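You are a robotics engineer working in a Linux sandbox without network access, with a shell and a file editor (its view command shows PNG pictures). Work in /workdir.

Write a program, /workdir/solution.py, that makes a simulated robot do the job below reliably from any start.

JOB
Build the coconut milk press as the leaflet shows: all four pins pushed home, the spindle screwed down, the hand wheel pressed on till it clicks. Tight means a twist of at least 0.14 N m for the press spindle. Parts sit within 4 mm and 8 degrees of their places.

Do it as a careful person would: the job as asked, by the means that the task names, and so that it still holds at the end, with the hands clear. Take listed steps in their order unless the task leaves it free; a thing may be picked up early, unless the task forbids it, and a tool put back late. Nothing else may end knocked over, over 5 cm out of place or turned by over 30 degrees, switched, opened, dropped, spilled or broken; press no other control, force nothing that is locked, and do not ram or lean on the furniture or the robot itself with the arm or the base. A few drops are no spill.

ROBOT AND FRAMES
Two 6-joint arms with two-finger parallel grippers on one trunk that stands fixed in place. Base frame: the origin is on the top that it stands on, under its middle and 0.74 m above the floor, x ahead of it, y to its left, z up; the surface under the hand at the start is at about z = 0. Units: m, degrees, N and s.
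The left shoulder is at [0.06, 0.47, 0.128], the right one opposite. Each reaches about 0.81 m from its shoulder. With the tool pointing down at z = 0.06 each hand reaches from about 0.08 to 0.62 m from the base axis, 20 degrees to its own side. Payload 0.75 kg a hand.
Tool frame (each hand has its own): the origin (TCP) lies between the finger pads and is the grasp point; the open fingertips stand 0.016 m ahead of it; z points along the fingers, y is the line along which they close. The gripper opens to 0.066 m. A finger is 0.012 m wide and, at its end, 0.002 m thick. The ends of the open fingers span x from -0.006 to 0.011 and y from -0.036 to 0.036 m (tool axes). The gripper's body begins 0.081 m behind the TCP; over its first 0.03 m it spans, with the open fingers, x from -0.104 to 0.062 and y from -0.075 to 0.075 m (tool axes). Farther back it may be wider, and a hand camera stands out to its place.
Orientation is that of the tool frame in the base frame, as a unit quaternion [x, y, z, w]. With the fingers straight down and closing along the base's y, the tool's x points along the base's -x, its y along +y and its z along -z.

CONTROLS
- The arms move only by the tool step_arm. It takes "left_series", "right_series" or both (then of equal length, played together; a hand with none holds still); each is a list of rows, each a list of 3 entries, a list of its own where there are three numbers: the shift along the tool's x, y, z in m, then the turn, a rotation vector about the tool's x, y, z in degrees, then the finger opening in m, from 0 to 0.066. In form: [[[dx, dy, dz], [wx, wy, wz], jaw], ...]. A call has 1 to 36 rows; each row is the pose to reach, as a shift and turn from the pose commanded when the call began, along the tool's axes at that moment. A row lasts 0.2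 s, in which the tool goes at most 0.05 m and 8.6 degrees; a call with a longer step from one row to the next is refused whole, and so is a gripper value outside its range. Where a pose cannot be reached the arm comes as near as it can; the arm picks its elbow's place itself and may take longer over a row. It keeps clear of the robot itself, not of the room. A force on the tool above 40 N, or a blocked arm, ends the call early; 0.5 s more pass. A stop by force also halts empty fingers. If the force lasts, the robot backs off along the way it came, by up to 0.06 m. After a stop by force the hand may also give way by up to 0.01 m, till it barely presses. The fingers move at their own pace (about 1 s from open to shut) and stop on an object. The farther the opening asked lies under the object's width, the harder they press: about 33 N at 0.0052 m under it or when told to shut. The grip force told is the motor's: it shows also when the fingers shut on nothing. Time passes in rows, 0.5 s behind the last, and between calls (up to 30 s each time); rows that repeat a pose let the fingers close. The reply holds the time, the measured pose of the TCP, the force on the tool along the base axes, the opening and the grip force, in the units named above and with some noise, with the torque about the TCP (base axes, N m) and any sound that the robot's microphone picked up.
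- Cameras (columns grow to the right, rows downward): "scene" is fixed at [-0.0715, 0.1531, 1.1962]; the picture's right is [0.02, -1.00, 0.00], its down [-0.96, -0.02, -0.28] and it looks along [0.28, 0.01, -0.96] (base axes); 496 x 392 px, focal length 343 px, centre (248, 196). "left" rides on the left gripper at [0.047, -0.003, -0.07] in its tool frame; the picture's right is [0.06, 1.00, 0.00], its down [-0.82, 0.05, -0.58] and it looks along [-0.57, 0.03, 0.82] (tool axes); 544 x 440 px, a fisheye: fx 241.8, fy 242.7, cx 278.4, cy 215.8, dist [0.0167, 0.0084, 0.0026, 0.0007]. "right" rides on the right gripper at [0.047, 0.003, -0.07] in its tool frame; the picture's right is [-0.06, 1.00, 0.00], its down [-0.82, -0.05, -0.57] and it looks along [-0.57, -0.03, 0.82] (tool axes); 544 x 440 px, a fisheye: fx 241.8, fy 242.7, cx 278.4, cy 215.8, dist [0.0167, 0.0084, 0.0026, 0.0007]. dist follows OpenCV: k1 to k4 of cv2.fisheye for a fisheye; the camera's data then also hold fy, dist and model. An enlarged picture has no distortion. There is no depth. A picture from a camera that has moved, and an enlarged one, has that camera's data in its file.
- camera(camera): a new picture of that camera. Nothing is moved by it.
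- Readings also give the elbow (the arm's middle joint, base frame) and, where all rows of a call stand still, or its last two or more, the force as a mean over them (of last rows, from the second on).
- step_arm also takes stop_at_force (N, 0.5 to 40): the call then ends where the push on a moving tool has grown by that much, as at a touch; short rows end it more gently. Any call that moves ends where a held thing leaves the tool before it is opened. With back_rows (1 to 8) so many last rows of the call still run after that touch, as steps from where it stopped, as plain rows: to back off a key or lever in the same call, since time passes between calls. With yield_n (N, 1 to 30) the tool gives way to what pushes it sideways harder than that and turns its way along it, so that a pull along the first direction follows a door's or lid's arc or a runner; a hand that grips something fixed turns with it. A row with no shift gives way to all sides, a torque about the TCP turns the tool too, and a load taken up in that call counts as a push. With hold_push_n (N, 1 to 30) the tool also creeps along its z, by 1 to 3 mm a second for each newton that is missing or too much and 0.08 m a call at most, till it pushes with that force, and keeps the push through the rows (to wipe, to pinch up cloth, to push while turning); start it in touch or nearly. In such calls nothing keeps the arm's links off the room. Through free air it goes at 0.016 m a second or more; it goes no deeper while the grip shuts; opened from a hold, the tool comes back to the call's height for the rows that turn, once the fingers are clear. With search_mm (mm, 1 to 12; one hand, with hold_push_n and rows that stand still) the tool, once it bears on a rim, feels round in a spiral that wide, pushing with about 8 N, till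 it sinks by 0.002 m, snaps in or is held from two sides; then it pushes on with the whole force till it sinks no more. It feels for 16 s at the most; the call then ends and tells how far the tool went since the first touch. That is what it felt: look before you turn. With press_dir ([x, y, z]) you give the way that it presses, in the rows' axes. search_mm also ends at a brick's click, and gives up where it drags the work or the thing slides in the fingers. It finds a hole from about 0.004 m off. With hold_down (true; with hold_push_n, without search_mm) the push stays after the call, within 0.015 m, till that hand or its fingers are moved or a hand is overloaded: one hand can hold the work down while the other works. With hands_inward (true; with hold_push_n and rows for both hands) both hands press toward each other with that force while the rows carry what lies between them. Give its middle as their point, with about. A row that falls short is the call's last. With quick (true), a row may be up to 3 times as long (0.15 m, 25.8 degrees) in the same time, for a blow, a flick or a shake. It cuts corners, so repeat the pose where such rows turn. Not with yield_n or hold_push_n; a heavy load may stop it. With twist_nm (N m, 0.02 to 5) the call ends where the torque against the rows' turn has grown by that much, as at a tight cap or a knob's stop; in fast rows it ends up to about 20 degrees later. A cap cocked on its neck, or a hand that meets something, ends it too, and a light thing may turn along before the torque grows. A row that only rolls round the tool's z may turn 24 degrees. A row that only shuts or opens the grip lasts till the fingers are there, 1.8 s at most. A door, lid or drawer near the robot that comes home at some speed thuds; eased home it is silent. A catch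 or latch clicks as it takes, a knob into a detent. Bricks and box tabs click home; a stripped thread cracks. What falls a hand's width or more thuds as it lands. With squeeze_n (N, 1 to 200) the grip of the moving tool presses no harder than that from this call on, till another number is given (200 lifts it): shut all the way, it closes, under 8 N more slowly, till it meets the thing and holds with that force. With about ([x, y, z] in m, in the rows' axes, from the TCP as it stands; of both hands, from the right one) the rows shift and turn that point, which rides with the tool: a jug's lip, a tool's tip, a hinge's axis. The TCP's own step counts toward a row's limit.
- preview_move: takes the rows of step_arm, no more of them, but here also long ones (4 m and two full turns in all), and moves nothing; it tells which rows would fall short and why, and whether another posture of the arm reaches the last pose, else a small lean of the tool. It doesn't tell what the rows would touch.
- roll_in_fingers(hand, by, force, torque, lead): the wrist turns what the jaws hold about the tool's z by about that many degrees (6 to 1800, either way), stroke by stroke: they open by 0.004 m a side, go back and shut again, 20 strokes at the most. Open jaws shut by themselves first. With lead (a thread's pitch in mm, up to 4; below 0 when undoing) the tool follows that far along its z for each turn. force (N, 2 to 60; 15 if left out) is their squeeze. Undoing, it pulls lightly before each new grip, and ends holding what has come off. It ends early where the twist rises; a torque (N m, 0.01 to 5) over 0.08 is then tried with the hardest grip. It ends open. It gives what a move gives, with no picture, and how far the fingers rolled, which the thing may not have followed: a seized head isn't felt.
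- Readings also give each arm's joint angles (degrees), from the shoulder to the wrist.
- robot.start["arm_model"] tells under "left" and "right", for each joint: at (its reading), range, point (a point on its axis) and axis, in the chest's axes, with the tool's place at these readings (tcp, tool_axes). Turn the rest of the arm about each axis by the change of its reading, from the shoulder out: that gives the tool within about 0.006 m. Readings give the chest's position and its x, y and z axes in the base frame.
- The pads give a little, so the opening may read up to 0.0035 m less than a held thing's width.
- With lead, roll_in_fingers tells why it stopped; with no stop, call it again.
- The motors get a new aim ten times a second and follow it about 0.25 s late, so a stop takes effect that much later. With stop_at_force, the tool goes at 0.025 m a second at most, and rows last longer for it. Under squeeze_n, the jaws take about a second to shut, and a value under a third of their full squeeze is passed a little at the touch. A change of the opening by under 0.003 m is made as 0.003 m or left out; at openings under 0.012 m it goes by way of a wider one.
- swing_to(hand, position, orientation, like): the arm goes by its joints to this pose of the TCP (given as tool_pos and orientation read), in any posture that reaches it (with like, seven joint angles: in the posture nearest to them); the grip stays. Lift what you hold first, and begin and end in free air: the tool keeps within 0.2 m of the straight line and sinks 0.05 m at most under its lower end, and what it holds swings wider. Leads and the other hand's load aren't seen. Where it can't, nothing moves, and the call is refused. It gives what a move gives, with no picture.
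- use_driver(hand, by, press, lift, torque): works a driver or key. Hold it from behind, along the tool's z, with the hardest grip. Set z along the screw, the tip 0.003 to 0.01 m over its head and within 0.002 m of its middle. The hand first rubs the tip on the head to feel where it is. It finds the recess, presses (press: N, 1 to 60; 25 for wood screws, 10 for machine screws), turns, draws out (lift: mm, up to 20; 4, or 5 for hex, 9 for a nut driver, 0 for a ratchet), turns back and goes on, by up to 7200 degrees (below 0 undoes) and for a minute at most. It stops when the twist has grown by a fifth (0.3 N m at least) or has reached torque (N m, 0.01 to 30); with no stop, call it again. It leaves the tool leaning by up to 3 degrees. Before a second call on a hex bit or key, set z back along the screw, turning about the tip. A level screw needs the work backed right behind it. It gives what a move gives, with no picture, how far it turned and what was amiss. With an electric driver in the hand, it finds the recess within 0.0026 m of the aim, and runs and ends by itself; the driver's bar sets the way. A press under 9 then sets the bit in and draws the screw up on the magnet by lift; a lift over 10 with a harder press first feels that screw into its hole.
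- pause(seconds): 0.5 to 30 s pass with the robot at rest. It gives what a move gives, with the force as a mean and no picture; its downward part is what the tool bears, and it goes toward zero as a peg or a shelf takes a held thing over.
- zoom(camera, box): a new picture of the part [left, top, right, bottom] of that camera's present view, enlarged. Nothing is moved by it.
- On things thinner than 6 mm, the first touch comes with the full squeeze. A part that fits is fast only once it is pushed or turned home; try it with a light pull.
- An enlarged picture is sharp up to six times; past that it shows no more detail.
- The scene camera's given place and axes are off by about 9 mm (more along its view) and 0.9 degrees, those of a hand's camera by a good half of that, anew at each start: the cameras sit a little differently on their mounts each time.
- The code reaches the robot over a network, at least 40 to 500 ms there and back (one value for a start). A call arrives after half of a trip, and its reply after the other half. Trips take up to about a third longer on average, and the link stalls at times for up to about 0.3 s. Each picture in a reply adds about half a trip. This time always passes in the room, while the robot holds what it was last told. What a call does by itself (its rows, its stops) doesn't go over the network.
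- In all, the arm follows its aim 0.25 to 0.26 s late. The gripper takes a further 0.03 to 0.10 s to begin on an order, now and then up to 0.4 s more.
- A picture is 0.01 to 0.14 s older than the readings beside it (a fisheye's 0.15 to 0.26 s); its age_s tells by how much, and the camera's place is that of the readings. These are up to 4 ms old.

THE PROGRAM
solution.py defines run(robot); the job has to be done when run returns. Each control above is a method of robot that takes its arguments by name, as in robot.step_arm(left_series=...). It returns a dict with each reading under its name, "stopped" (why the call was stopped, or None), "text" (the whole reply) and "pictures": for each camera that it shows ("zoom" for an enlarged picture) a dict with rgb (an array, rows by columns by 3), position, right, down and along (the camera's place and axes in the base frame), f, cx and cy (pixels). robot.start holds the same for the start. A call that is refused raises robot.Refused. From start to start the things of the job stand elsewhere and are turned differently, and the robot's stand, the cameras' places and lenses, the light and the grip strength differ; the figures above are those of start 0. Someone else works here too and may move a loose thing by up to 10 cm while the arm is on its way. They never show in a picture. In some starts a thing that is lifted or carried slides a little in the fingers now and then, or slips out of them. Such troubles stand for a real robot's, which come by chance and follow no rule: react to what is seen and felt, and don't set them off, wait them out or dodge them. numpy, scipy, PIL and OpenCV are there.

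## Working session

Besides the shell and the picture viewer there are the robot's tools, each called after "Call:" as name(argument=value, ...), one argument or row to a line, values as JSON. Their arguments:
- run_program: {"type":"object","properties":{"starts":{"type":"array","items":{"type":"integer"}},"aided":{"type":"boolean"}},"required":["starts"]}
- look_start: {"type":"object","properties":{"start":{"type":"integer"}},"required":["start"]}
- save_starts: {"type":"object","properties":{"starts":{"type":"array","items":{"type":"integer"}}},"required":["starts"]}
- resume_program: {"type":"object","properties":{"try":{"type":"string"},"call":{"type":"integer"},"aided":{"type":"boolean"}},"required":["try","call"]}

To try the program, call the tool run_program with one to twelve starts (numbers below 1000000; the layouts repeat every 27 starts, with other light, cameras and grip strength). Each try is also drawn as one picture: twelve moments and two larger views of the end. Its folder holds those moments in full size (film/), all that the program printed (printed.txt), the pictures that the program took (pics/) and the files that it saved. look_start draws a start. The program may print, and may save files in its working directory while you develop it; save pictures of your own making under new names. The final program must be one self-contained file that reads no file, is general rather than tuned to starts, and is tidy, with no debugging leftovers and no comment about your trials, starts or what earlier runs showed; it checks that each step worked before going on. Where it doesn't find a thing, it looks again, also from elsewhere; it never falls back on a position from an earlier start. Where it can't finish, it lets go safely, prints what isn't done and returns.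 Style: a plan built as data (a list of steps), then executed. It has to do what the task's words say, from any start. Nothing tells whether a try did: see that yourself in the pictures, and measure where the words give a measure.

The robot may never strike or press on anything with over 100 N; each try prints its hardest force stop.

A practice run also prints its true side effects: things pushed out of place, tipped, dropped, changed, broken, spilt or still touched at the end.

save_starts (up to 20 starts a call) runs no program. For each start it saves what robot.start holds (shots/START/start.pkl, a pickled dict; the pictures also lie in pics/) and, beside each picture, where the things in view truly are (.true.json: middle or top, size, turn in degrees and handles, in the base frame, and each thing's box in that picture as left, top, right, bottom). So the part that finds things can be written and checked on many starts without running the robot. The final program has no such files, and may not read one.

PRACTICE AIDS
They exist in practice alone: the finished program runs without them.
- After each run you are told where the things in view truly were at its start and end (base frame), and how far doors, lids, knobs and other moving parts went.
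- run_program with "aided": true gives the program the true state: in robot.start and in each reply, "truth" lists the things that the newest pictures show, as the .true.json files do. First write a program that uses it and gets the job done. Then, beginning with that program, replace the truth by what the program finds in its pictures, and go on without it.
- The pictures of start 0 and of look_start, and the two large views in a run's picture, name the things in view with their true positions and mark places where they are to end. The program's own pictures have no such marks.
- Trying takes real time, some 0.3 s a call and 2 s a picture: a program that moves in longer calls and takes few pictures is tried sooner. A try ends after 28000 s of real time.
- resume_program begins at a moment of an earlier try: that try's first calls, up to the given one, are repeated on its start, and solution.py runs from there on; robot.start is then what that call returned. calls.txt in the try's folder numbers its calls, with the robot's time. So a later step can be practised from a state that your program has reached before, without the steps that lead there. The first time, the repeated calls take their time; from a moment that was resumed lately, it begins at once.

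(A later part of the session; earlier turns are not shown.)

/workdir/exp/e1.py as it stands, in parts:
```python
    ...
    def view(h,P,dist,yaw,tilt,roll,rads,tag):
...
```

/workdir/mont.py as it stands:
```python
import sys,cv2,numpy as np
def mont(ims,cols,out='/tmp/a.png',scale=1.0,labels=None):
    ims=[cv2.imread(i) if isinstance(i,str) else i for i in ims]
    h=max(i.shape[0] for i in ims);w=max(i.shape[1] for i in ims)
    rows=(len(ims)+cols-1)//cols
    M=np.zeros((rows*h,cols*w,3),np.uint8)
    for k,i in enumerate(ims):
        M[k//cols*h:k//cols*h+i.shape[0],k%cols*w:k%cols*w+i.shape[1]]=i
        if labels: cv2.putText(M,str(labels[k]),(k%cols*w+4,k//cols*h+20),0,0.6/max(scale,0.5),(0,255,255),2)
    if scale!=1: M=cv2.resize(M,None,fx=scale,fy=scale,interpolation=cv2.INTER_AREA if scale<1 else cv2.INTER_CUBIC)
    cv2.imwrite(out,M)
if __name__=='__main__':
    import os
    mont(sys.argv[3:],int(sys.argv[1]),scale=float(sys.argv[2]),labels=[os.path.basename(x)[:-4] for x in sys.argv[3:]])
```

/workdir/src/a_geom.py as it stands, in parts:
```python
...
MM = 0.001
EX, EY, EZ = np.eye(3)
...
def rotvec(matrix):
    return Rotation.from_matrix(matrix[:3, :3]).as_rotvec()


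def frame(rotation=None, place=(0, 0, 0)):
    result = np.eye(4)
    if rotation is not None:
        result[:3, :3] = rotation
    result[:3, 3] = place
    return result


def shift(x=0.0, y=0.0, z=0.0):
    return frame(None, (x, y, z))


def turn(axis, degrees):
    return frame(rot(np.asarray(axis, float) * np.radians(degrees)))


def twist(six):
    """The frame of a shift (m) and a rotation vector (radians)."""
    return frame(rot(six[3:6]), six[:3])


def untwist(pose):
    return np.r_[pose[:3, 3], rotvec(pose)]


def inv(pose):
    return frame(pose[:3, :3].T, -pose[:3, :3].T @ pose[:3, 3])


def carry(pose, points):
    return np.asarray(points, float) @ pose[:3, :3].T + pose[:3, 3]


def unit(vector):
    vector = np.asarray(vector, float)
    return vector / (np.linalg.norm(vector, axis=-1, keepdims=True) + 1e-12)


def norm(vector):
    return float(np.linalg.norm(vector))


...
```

View /tmp/a.png

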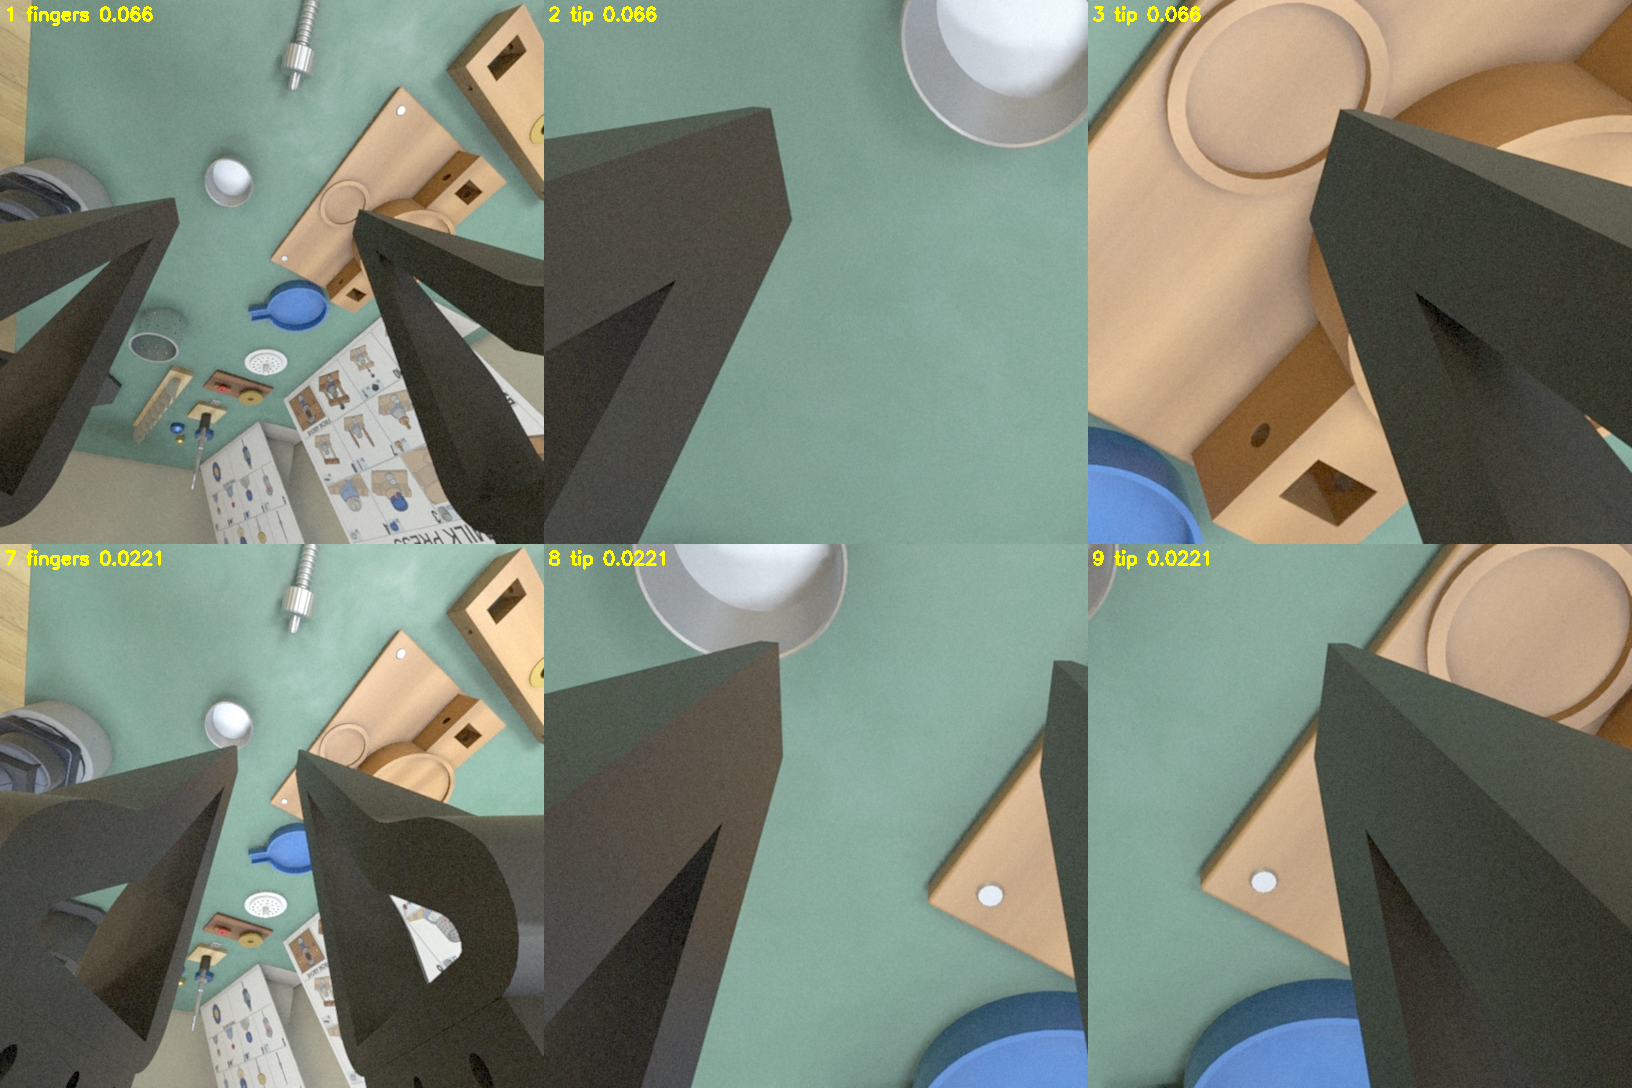

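```bash
cd /workdir
cat >> src/a_geom.py <<'E'


def skew(v):
    return np.array([[0, -v[2], v[1]], [v[2], 0, -v[0]], [-v[1], v[0], 0]], float)


def adjoint(pose):
    """Turns a small twist in the frame `pose` into the same twist in its parent frame."""
    r = pose[:3, :3]
    return np.block([[r, skew(pose[:3, 3]) @ r], [np.zeros((3, 3)), r]])


def doubt(millimetres, degrees, axes=None):
    """The covariance of a pose from its deviations along and about `axes` (its own if None)."""
    cov = np.diag(np.r_[np.ones(3) * millimetres * MM, np.ones(3) * np.radians(degrees)] ** 2)
    if axes is None:
        return cov
    a = adjoint(frame(axes[:3, :3]))
    return a @ cov @ a.T
E
cat > src/b_shapes.py <<'E'


# ---------------------------------------------------------------- solids (drawn in millimetres)

(TABLE, WOOD, PINE, TEAK, BRASS, BLUE, WHITE, RED, BLACK, STEEL, FINGER, ROBOT) = range(12)
COLOURS = np.array([(75, 120, 95), (190, 138, 88), (215, 170, 105), (140, 95, 75), (245, 220, 110),
                    (60, 100, 200), (200, 200, 205), (180, 40, 40), (70, 70, 74), (190, 190, 195),
                    (35, 35, 32), (45, 45, 48)], float)
PITCH = 1.2 * MM


def along(a, b):
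    """Evenly spaced points on a line, with their tangents."""
    count = max(2, int(round(norm(b - a) / PITCH)))
    return a + np.outer((np.arange(count) + 0.5) / count, b - a), np.tile(unit(b - a), (count, 1))


class Solid:
    """A convex piece that runs from one counter-clockwise outline to another."""

    def __init__(self, low, high, rounded):
        self.low, self.high, self.rounded = low, high, rounded
        corners = np.vstack([low, high])
        self.middle = corners.mean(0)
        self.radius = np.linalg.norm(corners - self.middle, axis=1).max()
        run = np.roll(low, -1, 0) - low + np.roll(high, -1, 0) - high
        self.sides = unit(np.cross(run, high - low + np.roll(high - low, -1, 0)))
        self.axis = unit(np.cross(run[0], run[1]))
        self.normals = np.vstack([self.sides[::3] if rounded else self.sides, -self.axis, self.axis])
        self.offsets = (corners @ self.normals.T).max(0)

    def moved(self, pose):
        return Solid(carry(pose, self.low), carry(pose, self.high), self.rounded)

    def at(self, x=0.0, y=0.0, z=0.0):
        return self.moved(shift(x * MM, y * MM, z * MM))

    def creases(self):
        rims = (self.low, self.high)
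        if self.rounded:
            return [(rim, unit(np.roll(rim, -1, 0) - np.roll(rim, 1, 0))) for rim in rims]
        lines = [(rim, np.roll(rim, -1, 0)) for rim in rims] + [rims]
        return [along(a, b) for starts, ends in lines for a, b in zip(starts, ends)]

    def horizon(self, eye):
        """The lines along which a round side turns away from the eye."""
        if not self.rounded:
            return []
        facing = ((eye - self.low) * self.sides).sum(1) > 0
        return [along(self.low[i], self.high[i]) for i in np.flatnonzero(facing != np.roll(facing, 1))]

    def span(self, eye, rays, grow):
        """Where rays enter and leave it, and through which of its planes."""
        slope = rays @ self.normals.T
        slope[np.abs(slope) < 1e-9] = 1e-9
        reach = (self.offsets + grow - self.normals @ eye) / slope
        entry, leave = np.where(slope < 0, reach, -9.0), np.where(slope > 0, reach, 9.0)
        i, j, rows = entry.argmax(1), leave.argmin(1), np.arange(len(rays))
        return entry[rows, i], leave[rows, j], i, j

    def near(self, eye, rays):
        to = self.middle - eye
        return to @ to - (rays @ to) ** 2 < (self.radius + 2 * MM) ** 2

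    def outside(self, points):
        return (points @ self.normals.T - self.offsets).max(1)


def loft(low, high, z0, z1, rounded=False):
    return Solid(np.c_[low, np.full(len(low), z0)] * MM, np.c_[high, np.full(len(high), z1)] * MM, rounded)


def oblong(x0, x1, y0, y1):
    return np.array([[x0, y0], [x1, y0], [x1, y1], [x0, y1]], float)


def box(x0, x1, y0, y1, z0, z1):
    return loft(oblong(x0, x1, y0, y1), oblong(x0, x1, y0, y1), z0, z1)


def cone(r0, r1, z0, z1, lean=0.0):
    count = 3 * int(12 + 0.8 * max(r0, r1))
    angles = np.arange(count) * 2 * np.pi / count
    ring = np.c_[np.cos(angles), np.sin(angles)]
    return loft(ring * r0, ring * r1 + (lean, 0), z0, z1, True)


def rod(radius, z0, z1):
    return cone(radius, radius, z0, z1)


def cross_bore(radius, x0, x1, y, z):
    return rod(radius, x0, x1).moved(turn(EY, 90)).at(0, y, z)


class Shape:
    """Convex pieces of given materials, less convex holes with the light that reaches into them."""

    def __init__(self, pieces, holes=()):
        self.materials, self.pieces = zip(*pieces)
        self.light, self.holes = zip(*holes) if holes else ((), ())
        corners = np.vstack([np.vstack([s.low, s.high]) for s in self.pieces])
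        self.corners = corners
        self.middle = (corners.min(0) + corners.max(0)) / 2
        self.radius = np.linalg.norm(corners - self.middle, axis=1).max()
        self.known_creases = None

    def inside(self, points):
        def within(solids):
            hit = np.zeros(len(points), bool)
            for solid in solids:
                close = np.flatnonzero(((points - solid.middle) ** 2).sum(1) < (solid.radius + MM) ** 2)
                hit[close] |= solid.outside(points[close]) <= 1e-9
            return hit
        return within(self.pieces) & ~within(self.holes)

    def creases(self):
        """Those edges of the pieces and holes that are edges of the whole."""
        if self.known_creases is None:
            points, tangents = map(np.vstack, zip(*[c for s in self.pieces + self.holes for c in s.creases()]))
            u = unit(np.cross(tangents, (0.31, 0.57, 0.76)))
            v = np.cross(tangents, u)
            filled = sum(self.inside(points + 0.7 * MM * (u * np.cos(a) + v * np.sin(a))).astype(int)
                         for a in (np.arange(32) + 0.5) * np.pi / 16)
            keep = (filled > 2) & (filled < 30) & (np.abs(filled - 16) > 2)
            self.known_creases = points[keep], tangents[keep]
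        return self.known_creases

    def edges(self, eye):
        lines = [self.creases()] + [line for s in self.pieces for line in s.horizon(eye)]
        return tuple(map(np.vstack, zip(*lines)))

    def cast(self, eye, rays, grow=0.0):
        """Depth, material, normal and light where unit rays from the eye first meet it."""
        count = len(rays)
        depth, material = np.full(count, np.inf), np.zeros(count, int)
        normal, light = np.zeros((count, 3)), np.ones(count)
        gaps = []
        for hole, lit in zip(self.holes, self.light):
            i = np.flatnonzero(hole.near(eye, rays))
            if len(i):
                t0, t1, plane = np.full(count, 9.0), np.full(count, -9.0), np.zeros(count, int)
                t0[i], t1[i], _, plane[i] = hole.span(eye, rays[i], 1e-6 - grow)
                gaps.append((t0, t1, -hole.normals[plane], lit))
        for piece, stuff in zip(self.pieces, self.materials):
            i = np.flatnonzero(piece.near(eye, rays))
            if not len(i):
                continue
            t0, t1, plane, _ = piece.span(eye, rays[i], grow)
            met = (t0 < t1) & (t0 > 0) & (t0 < depth[i])
            i, t0, t1, face, lit = i[met], t0[met], t1[met], piece.normals[plane[met]], np.ones(met.sum())
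            for h0, h1, wall, dim in gaps * 2:
                through = (h0[i] <= t0) & (t0 < h1[i])
                t0[through], face[through], lit[through] = h1[i[through]], wall[i[through]], dim
            met = (t0 < t1) & (t0 < depth[i])
            i = i[met]
            depth[i], material[i], normal[i], light[i] = t0[met], stuff, face[met], lit[met]
        return depth, material, normal, light


def render(eye, rays, bodies, grow=0.0):
    """Depth, material and expected colour along rays through (shape, pose) bodies on the bench."""
    depth = np.where(rays[:, 2] < -1e-6, (grow * 10 - eye[2]) / np.minimum(rays[:, 2], -1e-6), 9.0)
    if grow:
        depth[:] = 9.0
    material, up, light = np.full(len(rays), TABLE), np.ones(len(rays)), np.ones(len(rays))
    depth += 0.02
    for shape, pose in bodies:
        to = carry(pose, shape.middle) - eye
        i = np.flatnonzero(to @ to - (rays @ to) ** 2 < (shape.radius + 2 * MM) ** 2)
        if len(i):
            d, m, n, lit = shape.cast(carry(inv(pose), eye), rays[i] @ pose[:3, :3], grow)
            met = d < depth[i]
            i = i[met]
            depth[i], material[i], up[i], light[i] = d[met], m[met], n[met] @ pose[2, :3], lit[met]
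    colour = COLOURS[material] * (light * np.clip(0.45 + 0.55 * up, 0.3, 1))[:, None]
    colour[(material == STEEL) & (up < 0.9)] = np.nan
    return depth, material, colour
E
sed -i 's/    depth = np.where(rays\[:, 2\] < -1e-6.*/    depth = np.full(len(rays), np.inf)/; /^    if grow:$/d; /^        depth\[:\] = 9.0$/d; /^    depth += 0.02$/d' src/b_shapes.py
cat > src/c_parts.py <<'E'


# ---------------------------------------------------------------- the kit

PLATE = 8.0
BLOCK_TOP = PLATE + 36
POST_Y = 90.0
CUP_X = -93.0


def joint_holes(z0, z1, pin_z, light):
    """The two mortises of the base or the beam, each with its cross bore."""
    holes = []
    for y in (-POST_Y, POST_Y):
        holes += [(light, box(-13.45, 13.45, y - 9.45, y + 9.45, z0, z1)),
                  (0.4, cross_bore(4.35, -25, -13.45, y, pin_z)), (0.4, cross_bore(4.35, 13.45, 25, y, pin_z))]
    return holes


def tenon(tip, shoulder):
    full, cut, way = oblong(-13, 13, -9, 9), oblong(-11, 11, -7, 7), np.sign(shoulder - tip)
    chamfer = loft(cut, full, tip, tip + 2) if way > 0 else loft(full, cut, tip - 2, tip)
    return [(PINE, chamfer), (PINE, box(-13, 13, -9, 9, *sorted((tip + 2 * way, shoulder))))]


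def lobes():
    lobe = (rod(7.3, 16, 26.4).at(20.7), cone(7.3, 6.3, 26.4, 30, -2.9).at(20.7))
    return [(BLACK, piece.moved(turn(EZ, 45 * k))) for k in range(8) for piece in lobe]


BASE = Shape([(WOOD, box(-127.5, 61, -124, 124, 0, PLATE)), (WOOD, box(-24.9, 24.9, -119.8, 119.8, PLATE, BLOCK_TOP)),
              (WOOD, rod(57.9, PLATE, PLATE + 41.2)), (WOOD, rod(31.4, PLATE, PLATE + 5.3).at(CUP_X))]
             + [(STEEL, rod(3.75, PLATE, PLATE + 1.8).at(x, y)) for x in (-112, 46) for y in (-110, 110)],
             [(0.9, rod(53.35, PLATE + 36.2, PLATE + 41.2)), (0.9, rod(26.4, PLATE, PLATE + 5.3).at(CUP_X))]
             + joint_holes(PLATE, BLOCK_TOP, PLATE + 21.3, 0.4))
CUP = Shape([(STEEL, cone(25, 27, 0, 34))], [(1.0, cone(23.5, 25.45, 1.5, 34))])
PAN = Shape([(BLUE, rod(52, 0, 22)), (BLUE, box(-83.5, -47.6, -12.85, 12.85, 5, 17.7))],
            [(0.9, rod(48.9, 6.8, 22)), (0.9, box(-83.5, -40, -10.4, 10.4, 6.5, 22))])
DISC = Shape([(WHITE, cone(44, 45.5, 0, 1.5)), (WHITE, rod(45.5, 1.5, 5)), (WHITE, rod(36, 5, 8)),
              (WHITE, cone(36, 33, 8, 11)), (WHITE, rod(6.5, 11, 28.5)), (WHITE, cone(6.5, 5, 28.5, 30))])
SLEEVE = Shape([(STEEL, rod(39.5, 0, 58))], [(0.7, rod(36.45, 0, 58))])
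PLUNGER = Shape([(PINE, cone(33, 35, 0, 2)), (PINE, rod(35, 2, 21)), (PINE, rod(14, 21, 68)),
                 (PINE, cone(14, 12, 68, 70))])
UPRIGHT = Shape([(PINE, box(-13, 13, -14.9, 14.9, 30, 142))] + tenon(0, 30) + tenon(172, 142),
                [(0.4, cross_bore(4.3, -13, 13, 0, z)) for z in (15, 157)])
BEAM = Shape([(WOOD, box(-25, 25, -115, 115, 0, 29.8)), (BRASS, rod(16, 29.8, 32))],
             [(0.2, rod(7.3, 0, 32))] + joint_holes(0, 29.8, 15, 0.5))
PIN = Shape([(RED, rod(9, 0, 18.5)), (STEEL, rod(3.9, 18.5, 70)), (STEEL, cone(3.9, 1.6, 70, 76))])
SPINDLE = Shape([(STEEL, cone(3.3, 6, 0, 5)), (STEEL, rod(6.3, 5, 56)), (STEEL, rod(14.8, 56, 72.5)),
                 (STEEL, rod(4.6, 72.5, 83.5)), (STEEL, cone(4.6, 3, 83.5, 86))])
WHEEL = Shape([(BLACK, rod(13, 0, 16)), (BLACK, rod(25.7, 16, 26.4)), (BLACK, cone(25.7, 22.1, 26.4, 30))] + lobes())
HOLDER = Shape([(TEAK, box(-82, 82, -24.9, 24.9, 0, 28))],
               [(0.5, rod(7.9, 5, 28).at(-55))] + [(0.5, box(x - 14.2, x + 14.2, -10.1, 10.1, 5, 28)) for x in (0, 55)])
REST = Shape([(PINE, box(0, 72, -70, 70, 0, 4)), (PINE, box(24, 29.5, -70, 70, 4, 19)),
              (PINE, box(48, 62, -70, 70, 4, 19))],
             [(0.6, box(23, 63, y - 4.8, y + 4.8, 10, 19)) for y in (-54, -18, 18, 54)])
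E
cat > src/d_vision.py <<'E'


# ---------------------------------------------------------------- matching shapes to pictures

OPPONENT = np.array([[0.45, 0.45, 0.45], [0.95, -0.95, 0], [0.45, 0.45, -0.9]], np.float32)
DICE = np.random.default_rng(0)


class View:
    """An undistorted picture; `mount` is the camera's pose on what carries it."""

    def __init__(self, rgb, focal, centre, carrier, mount):
        self.rgb, self.focal, self.centre = rgb, focal, np.asarray(centre, float)
        self.carrier, self.mount = carrier, mount
        self.size = np.array(rgb.shape[1::-1])
        smooth = cv2.GaussianBlur(rgb.astype(np.float32), (0, 0), 0.8)
        self.image = smooth @ OPPONENT.T

    def project(self, points):
        return points[..., :2] / np.maximum(points[..., 2:], 1e-3) * self.focal + self.centre

    def rays(self, pixels):
        return unit(np.c_[(pixels - self.centre) / self.focal, np.ones(len(pixels))])

    def holds(self, pixels, border=3):
        return ((pixels > border) & (pixels < self.size - 1 - border)).all(-1)

    def slopes(self, pixels, normals, reach):
        """The colour's slope across each edge, from -reach to reach pixels off it."""
        steps = np.arange(-reach - 1, reach + 2, dtype=np.float32)
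        total = 0
        for side in (-2.0, -0.7, 0.7, 2.0):
            line = (pixels + side * normals[:, ::-1] * (-1, 1))[:, None] + normals[:, None] * steps[:, None]
            total = total + cv2.remap(self.image, line.astype(np.float32), None, cv2.INTER_LINEAR,
                                      borderMode=cv2.BORDER_REPLICATE)
        return (total[:, 2:] - total[:, :-2]) / 8


class Outline:
    """The edges of a shape that a camera should see, with the change of colour across each."""

    def __init__(self, view, camera, shape, pose, others, spacing=4.0, hidden=ROBOT):
        self.view, self.seen = view, inv(camera) @ pose
        points, tangents = shape.edges(inv(self.seen)[:3, 3])
        local = carry(self.seen, points)
        pixels = view.project(local)
        way = view.project(local + 1e-5 * tangents @ self.seen[:3, :3].T) - pixels
        scale = view.focal / np.maximum(local[:, 2], 1e-3)
        keep = (local[:, 2] > 0.02) & view.holds(pixels) & (np.linalg.norm(way, axis=1) > 2e-6 * scale)
        i = np.flatnonzero(keep)
        eye, bodies = camera[:3, 3], [(shape, pose)] + list(others)
        depth = render(eye, unit(local[i]) @ camera[:3, :3].T, bodies, -0.25 * MM)[0]
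        i = i[depth > np.linalg.norm(local[i], axis=1) - 0.2 * MM]
        slant = np.round(np.arctan2(way[i, 1], way[i, 0]) % np.pi * 4 / np.pi) % 4
        cells = np.c_[np.floor(pixels[i] / spacing), slant] @ (1, 4096, 4096 ** 2)
        i = i[np.unique(cells, return_index=True)[1]]
        normals = unit(way[i])[:, ::-1] * (-1, 1)
        off = normals * np.maximum(1.5, 0.5 * MM * scale[i])[:, None]
        rays = view.rays(np.vstack([pixels[i] - off, pixels[i] + off])) @ camera[:3, :3].T
        _, material, colour = render(eye, rays, bodies)
        material, colour = material.reshape(2, -1), colour.reshape(2, -1, 3)
        keep = (material < hidden).all(0) & (material != TABLE).any(0)
        self.points, self.pixels, self.normals = points[i][keep], pixels[i][keep], normals[keep]
        self.scale, self.material = scale[i][keep], material[:, keep]
        change = (colour[1] - colour[0])[keep] @ OPPONENT.T
        contrast = np.linalg.norm(change, axis=1)
        self.signed = contrast > 22
        self.change = unit(np.nan_to_num(change))
        self.weight = np.where(self.signed, 1.0, np.where(np.isnan(contrast), 0.6, 0.25))

    def jacobian(self):
        """Pixels across each edge for a small twist of the shape."""
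        local = carry(self.seen, self.points)
        pull = np.c_[self.normals, -(self.normals * local[:, :2]).sum(1) / local[:, 2]] * self.scale[:, None]
        pull = pull @ self.seen[:3, :3]
        return np.c_[pull, np.cross(self.points, pull)]

    def candidates(self, reach, most=5):
        """Offsets and merits of the picture's edges that could be each of these."""
        slope = self.view.slopes(self.pixels, self.normals, reach + 1)
        size = np.linalg.norm(slope, axis=2)
        agree = (slope * self.change[:, None]).sum(2) / (size + 1e-6)
        merit = size ** 2 / (size ** 2 + 14) * np.where(self.signed[:, None], np.clip(0.2 + 1.1 * agree, 0.05, 1), 0.85)
        before, middle, after = size[:, :-2], size[:, 1:-1], size[:, 2:]
        merit = np.where((middle >= before) & (middle > after) & (middle > 1.6), merit[:, 1:-1], 0)
        offset = np.arange(-reach, reach + 1) + np.clip(0.5 * (before - after) / (before - 2 * middle + after - 1e-9), -1, 1)
        best = np.argsort(-merit, axis=1)[:, :most]
        return np.take_along_axis(offset, best, 1), np.take_along_axis(merit, best, 1)


class Evidence:
    """What a picture says about small moves z of an outline, in units of the prior's deviation."""

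    def __init__(self, outline, root, reach, least=0.2 * MM):
        self.jacobian = outline.jacobian() @ root
        self.offset, self.merit = outline.candidates(reach, 3 + reach // 5)
        self.weight = outline.weight
        self.width = np.maximum(0.7, least * outline.scale)

    def nearest(self, z, blur):
        miss = self.offset[None] - (z @ self.jacobian.T)[..., None]
        fit = self.merit * np.exp(-0.5 * (miss / (blur * self.width[:, None])) ** 2)
        best = fit.argmax(2)[..., None]
        return np.take_along_axis(miss, best, 2)[..., 0], np.take_along_axis(fit, best, 2)[..., 0]

    def quality(self, z, blur=1.0):
        return self.nearest(z, blur)[1] @ self.weight / self.weight.sum()

    def guesses(self, count):
        """Moves that each explain a few edges drawn at random."""
        rows = np.arange(count)
        z, cov = np.zeros((count, 6)), np.tile(np.eye(6), (count, 1, 1))
        odds = self.weight * self.merit[:, 0] + 1e-6
        for _ in range(9):
            drawn = DICE.choice(len(odds), (count, 5), p=odds / odds.sum())
            spread = np.einsum('hki,hij,hkj->hk', self.jacobian[drawn], cov, self.jacobian[drawn])
            pick = spread.argmax(1)
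            i = drawn[rows, pick]
            variance = spread[rows, pick] + (1.5 * self.width[i]) ** 2
            miss = self.offset[i] - (z * self.jacobian[i]).sum(1, keepdims=True)
            chance = self.merit[i] * np.exp(-0.25 * miss ** 2 / variance[:, None])
            k = (chance * DICE.exponential(size=chance.shape) ** 2).argmax(1)
            gain = np.einsum('hij,hj->hi', cov, self.jacobian[i]) / variance[:, None]
            gain *= chance[rows, k, None] > 0.03
            z += gain * miss[rows, k, None]
            cov -= gain[:, :, None] * gain[:, None] * variance[:, None, None]
        return z

    def polish(self, z, home, blurs):
        """Reweighted least squares from each move; also the information at the end."""
        for blur in blurs:
            miss, fit = self.nearest(z, blur)
            weight = fit * self.weight / (blur * self.width) ** 2 * 0.5
            information = np.einsum('hn,ni,nj->hij', weight, self.jacobian, self.jacobian, optimize=True)
            z = z + np.linalg.solve(information + np.eye(6), ((weight * miss) @ self.jacobian + home - z)[..., None])[..., 0]
        return z, information


class Match:
    def __init__(self, pose, information=np.zeros((6, 6)), quality=0.0, weight=0.0, surprise=0.0):
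        self.pose, self.information = pose, information
        self.quality, self.weight, self.surprise = quality, weight, surprise


def match(view, camera, shape, pose, cov, others=(), hidden=FINGER):
    """The pose near `pose` (covariance `cov`) at which the shape's edges fit the picture best."""
    root = np.linalg.cholesky(cov + 1e-14 * np.eye(6))
    whiten = np.linalg.inv(root)
    outline = Outline(view, camera, shape, pose, others, 5.0, hidden)
    if outline.weight.sum() < 12:
        return Match(pose)
    spread = np.percentile(np.linalg.norm(outline.jacobian() @ root, axis=1), 90)
    evidence = Evidence(outline, root, int(np.clip(3 * spread + 2, 4, 45)))
    worth = 0.25 * min(outline.weight.sum(), 400)
    blur = float(np.clip(spread / 6, 1.3, 2.5))
    z = np.vstack([np.zeros(6), evidence.guesses(int(np.clip(40 * spread, 60, 400)))])
    z = z[np.argsort((z * z).sum(1) / 2 - worth * evidence.quality(z, 1.5 * blur))[:24]]
    z = evidence.polish(z, 0, (2 * blur, 1.5 * blur, blur, blur))[0]
    cost = (z * z).sum(1) / 2 - worth * evidence.quality(z, blur)
    starts = []
    for k in np.argsort(cost):
        distinct = all(np.percentile(np.abs(evidence.jacobian @ (z[k] - s)), 85) > 2.5 for s in starts)
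        if distinct and len(starts) < 3 and cost[k] < cost.min() + 0.12 * worth:
            starts.append(z[k])
    results = [Match(pose)]
    for start in starts:
        found = pose @ twist(root @ start)
        for reach, blurs in ((6, (3, 2.5, 2, 1.5, 1.2)), (3, (1.5, 1.2, 1, 1))):
            outline = Outline(view, camera, shape, found, others, 4.0, hidden)
            if outline.weight.sum() < 12:
                break
            evidence = Evidence(outline, root, reach)
            step, information = evidence.polish(np.zeros((1, 6)), whiten @ untwist(inv(found) @ pose), blurs)
            found = found @ twist(root @ step[0])
        else:
            results.append(Match(found, whiten.T @ information[0] @ whiten, float(evidence.quality(step)[0]),
                                 float(outline.weight.sum()), norm(whiten @ untwist(inv(pose) @ found))))
    return max(results, key=lambda m: worth * m.quality - m.surprise ** 2 / 2)


class Belief:
    """Frames that hang from one another, with one joint covariance."""

    def __init__(self):
        self.local, self.parent, self.index, self.cov = {}, {}, {}, np.zeros((0, 0))

    def add(self, name, pose, cov, parent=None):
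        size = len(self.cov)
        self.local[name], self.parent[name], self.index[name] = pose, parent, slice(size, size + 6)
        self.cov = np.block([[self.cov, np.zeros((size, 6))], [np.zeros((6, size)), cov]])

    def pose(self, name):
        return np.eye(4) if name is None else self.pose(self.parent[name]) @ self.local[name]

    def jacobian(self, name):
        result = np.zeros((6, len(self.cov)))
        if name is not None:
            result = adjoint(inv(self.local[name])) @ self.jacobian(self.parent[name])
            result[:, self.index[name]] += np.eye(6)
        return result

    def between(self, name, other):
        """How the twist of one frame, seen from another, follows the joint state."""
        return self.jacobian(name) - adjoint(inv(self.pose(name)) @ self.pose(other)) @ self.jacobian(other)

    def observe(self, view, name, shape, others, least=0.4):
        """Matches the shape at frame `name` in the view and, if it fits, takes the result in."""
        link, pose = self.between(name, view.carrier), self.pose(name)
        cov = link @ self.cov @ link.T + doubt(0.03, 0.01)
        found = match(view, self.pose(view.carrier) @ view.mount, shape, pose, cov, others)
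        if found.quality >= least and found.surprise < 6:
            gain = self.cov @ link.T @ np.linalg.inv(cov)
            step = gain @ untwist(inv(pose) @ found.pose)
            after = np.linalg.inv(np.linalg.inv(cov) + found.information)
            self.cov = self.cov - gain @ (cov - after) @ gain.T
            for key, part in self.index.items():
                self.local[key] = self.local[key] @ twist(step[part])
        else:
            found.weight = 0.0
        return found
E
cat > exp/dev.py <<'E'
import os
os.environ.setdefault('OMP_NUM_THREADS','1'); os.environ.setdefault('OPENBLAS_NUM_THREADS','1')
import glob,sys,pickle,time,json
sys.path.insert(0,'/workdir')
import mont
exec(compile(''.join(open(f).read() for f in sorted(glob.glob('/workdir/src/[a-y]_*.py'))),'/tmp/all.py','exec'))
open('/tmp/all.py','w').write(''.join(open(f).read() for f in sorted(glob.glob('/workdir/src/[a-y]_*.py'))))
np.set_printoptions(suppress=True,linewidth=170,precision=2)
def campose(p):
    U,_,V=np.linalg.svd(np.array([p['right'],p['down'],p['along']]).T); return frame(U@V,p['position'])
def mkview(p): return View(p['rgb'],p['f'],np.array([p['cx'],p['cy']])-0.5,'cam',np.eye(4))
def rpose(r,h): return frame(Rotation.from_quat(r[h+'_orientation']).as_matrix(),r[h+'_tool_pos'])
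def draw(view,camera,shape,pose,others=(),im=None,col=(0,0,255),hidden=FINGER):
    if im is None: im=view.rgb[:,:,::-1].copy()
    o=Outline(view,camera,shape,pose,others,3.0,hidden)
    for a in o.pixels: cv2.circle(im,tuple(np.round(a*16).astype(int)),10,col,-1,cv2.LINE_AA,4)
    return im
def six(M): return np.r_[M[:3,3]*1000,np.degrees(rotvec(M))]
E
cat > /tmp/t.py <<'E'
exec(open('/workdir/exp/dev.py').read())
L=pickle.load(open('/workdir/data/geo0.pkl','rb'))+pickle.load(open('/workdir/data/geo1.pkl','rb'))
G=49
S=lambda x,y,z=0:shift(x*MM,y*MM,z*MM)
J={'base':(BASE,S(370,180),[0,16,17,18,19,20,21,22,23,48]),
'cup':(CUP,S(164,137),[1,24,33,G+15,G+16]),
'pan':(PAN,S(347,-9)@turn(EZ,44)@S(16,0),[2,45,G+17,G+18,G+19,G+20]),
'disc':(DISC,S(403,-174),[3,41,43,46,G+21]),
'sleeve':(SLEEVE,S(179,-164),[4,42,44,47,G+22]),
'plunger':(PLUNGER,S(586,549),[5,32,G+11]),
'upright':(UPRIGHT,S(348,638)@turn(EZ,37),[7,G,G+3,G+6]),
'beam':(BEAM,S(415,362)@turn(EZ,86),[8,29,38,40,G+14]),
'spindle':(SPINDLE,S(162,287,11)@turn(EZ,-72)@turn(EY,81)@S(0,0,-43),[11,25,34,G+12]),
'wheel':(WHEEL,S(396,568)@turn(EZ,-135),[12,28,37,G+9,G+10]),
'rest':(REST,S(230.5,515.5)@turn(EZ,21)@S(-38,0),[26,35,G+13]),
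'holder':(HOLDER,S(420,455),[15,31,40,G+14])}
ims=[]
for n,(sh,W,ids) in J.items():
    out=[];t=time.time()
    for i in ids:
        v=mkview(L[i]['pic']); C=campose(L[i]['pic'])
        E={'scene':S(0,0,-10),'left':S(12,8,4),'right':S(15,5,4)}[L[i]['cam']]
        m=match(v,C,sh,E@W,doubt(7,[1.5,1.5,4],inv(W)))
        m=match(v,C,sh,m.pose,doubt(2,[1,1,2],inv(W)))
        out.append('%.2f'%m.quality)
        if m.quality<0.6 and n!='base': ims.append(draw(v,C,sh,m.pose))
    print(n,out,'%.2f s'%((time.time()-t)/len(ids)/2))
mont.mont(ims,5,scale=0.62)
E
python3 /tmp/t.py
```

```text
base ['0.82', '0.78', '0.75', '0.74', '0.79', '0.76', '0.73', '0.74', '0.76', '0.74'] 0.13 s
cup ['0.14', '0.08', '0.13', '0.04', '0.63'] 0.04 s
pan ['0.86', '0.69', '0.74', '0.77', '0.77', '0.72'] 0.06 s
disc ['0.72', '0.67', '0.57', '0.07', '0.15'] 0.08 s
sleeve ['0.76', '0.83', '0.84', '0.76', '0.71'] 0.04 s
plunger ['0.04', '0.04', '0.06'] 0.05 s
upright ['0.83', '0.77', '0.71', '0.40'] 0.05 s
beam ['0.91', '0.47', '0.87', '0.80', '0.82'] 0.07 s
spindle ['0.22', '0.08', '0.27', '0.15'] 0.05 s
wheel ['0.07', '0.03', '0.06', '0.05', '0.09'] 0.08 s
rest ['0.32', '0.32', '0.42'] 0.11 s
holder ['0.90', '0.40', '0.45', '0.84'] 0.05 s
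```

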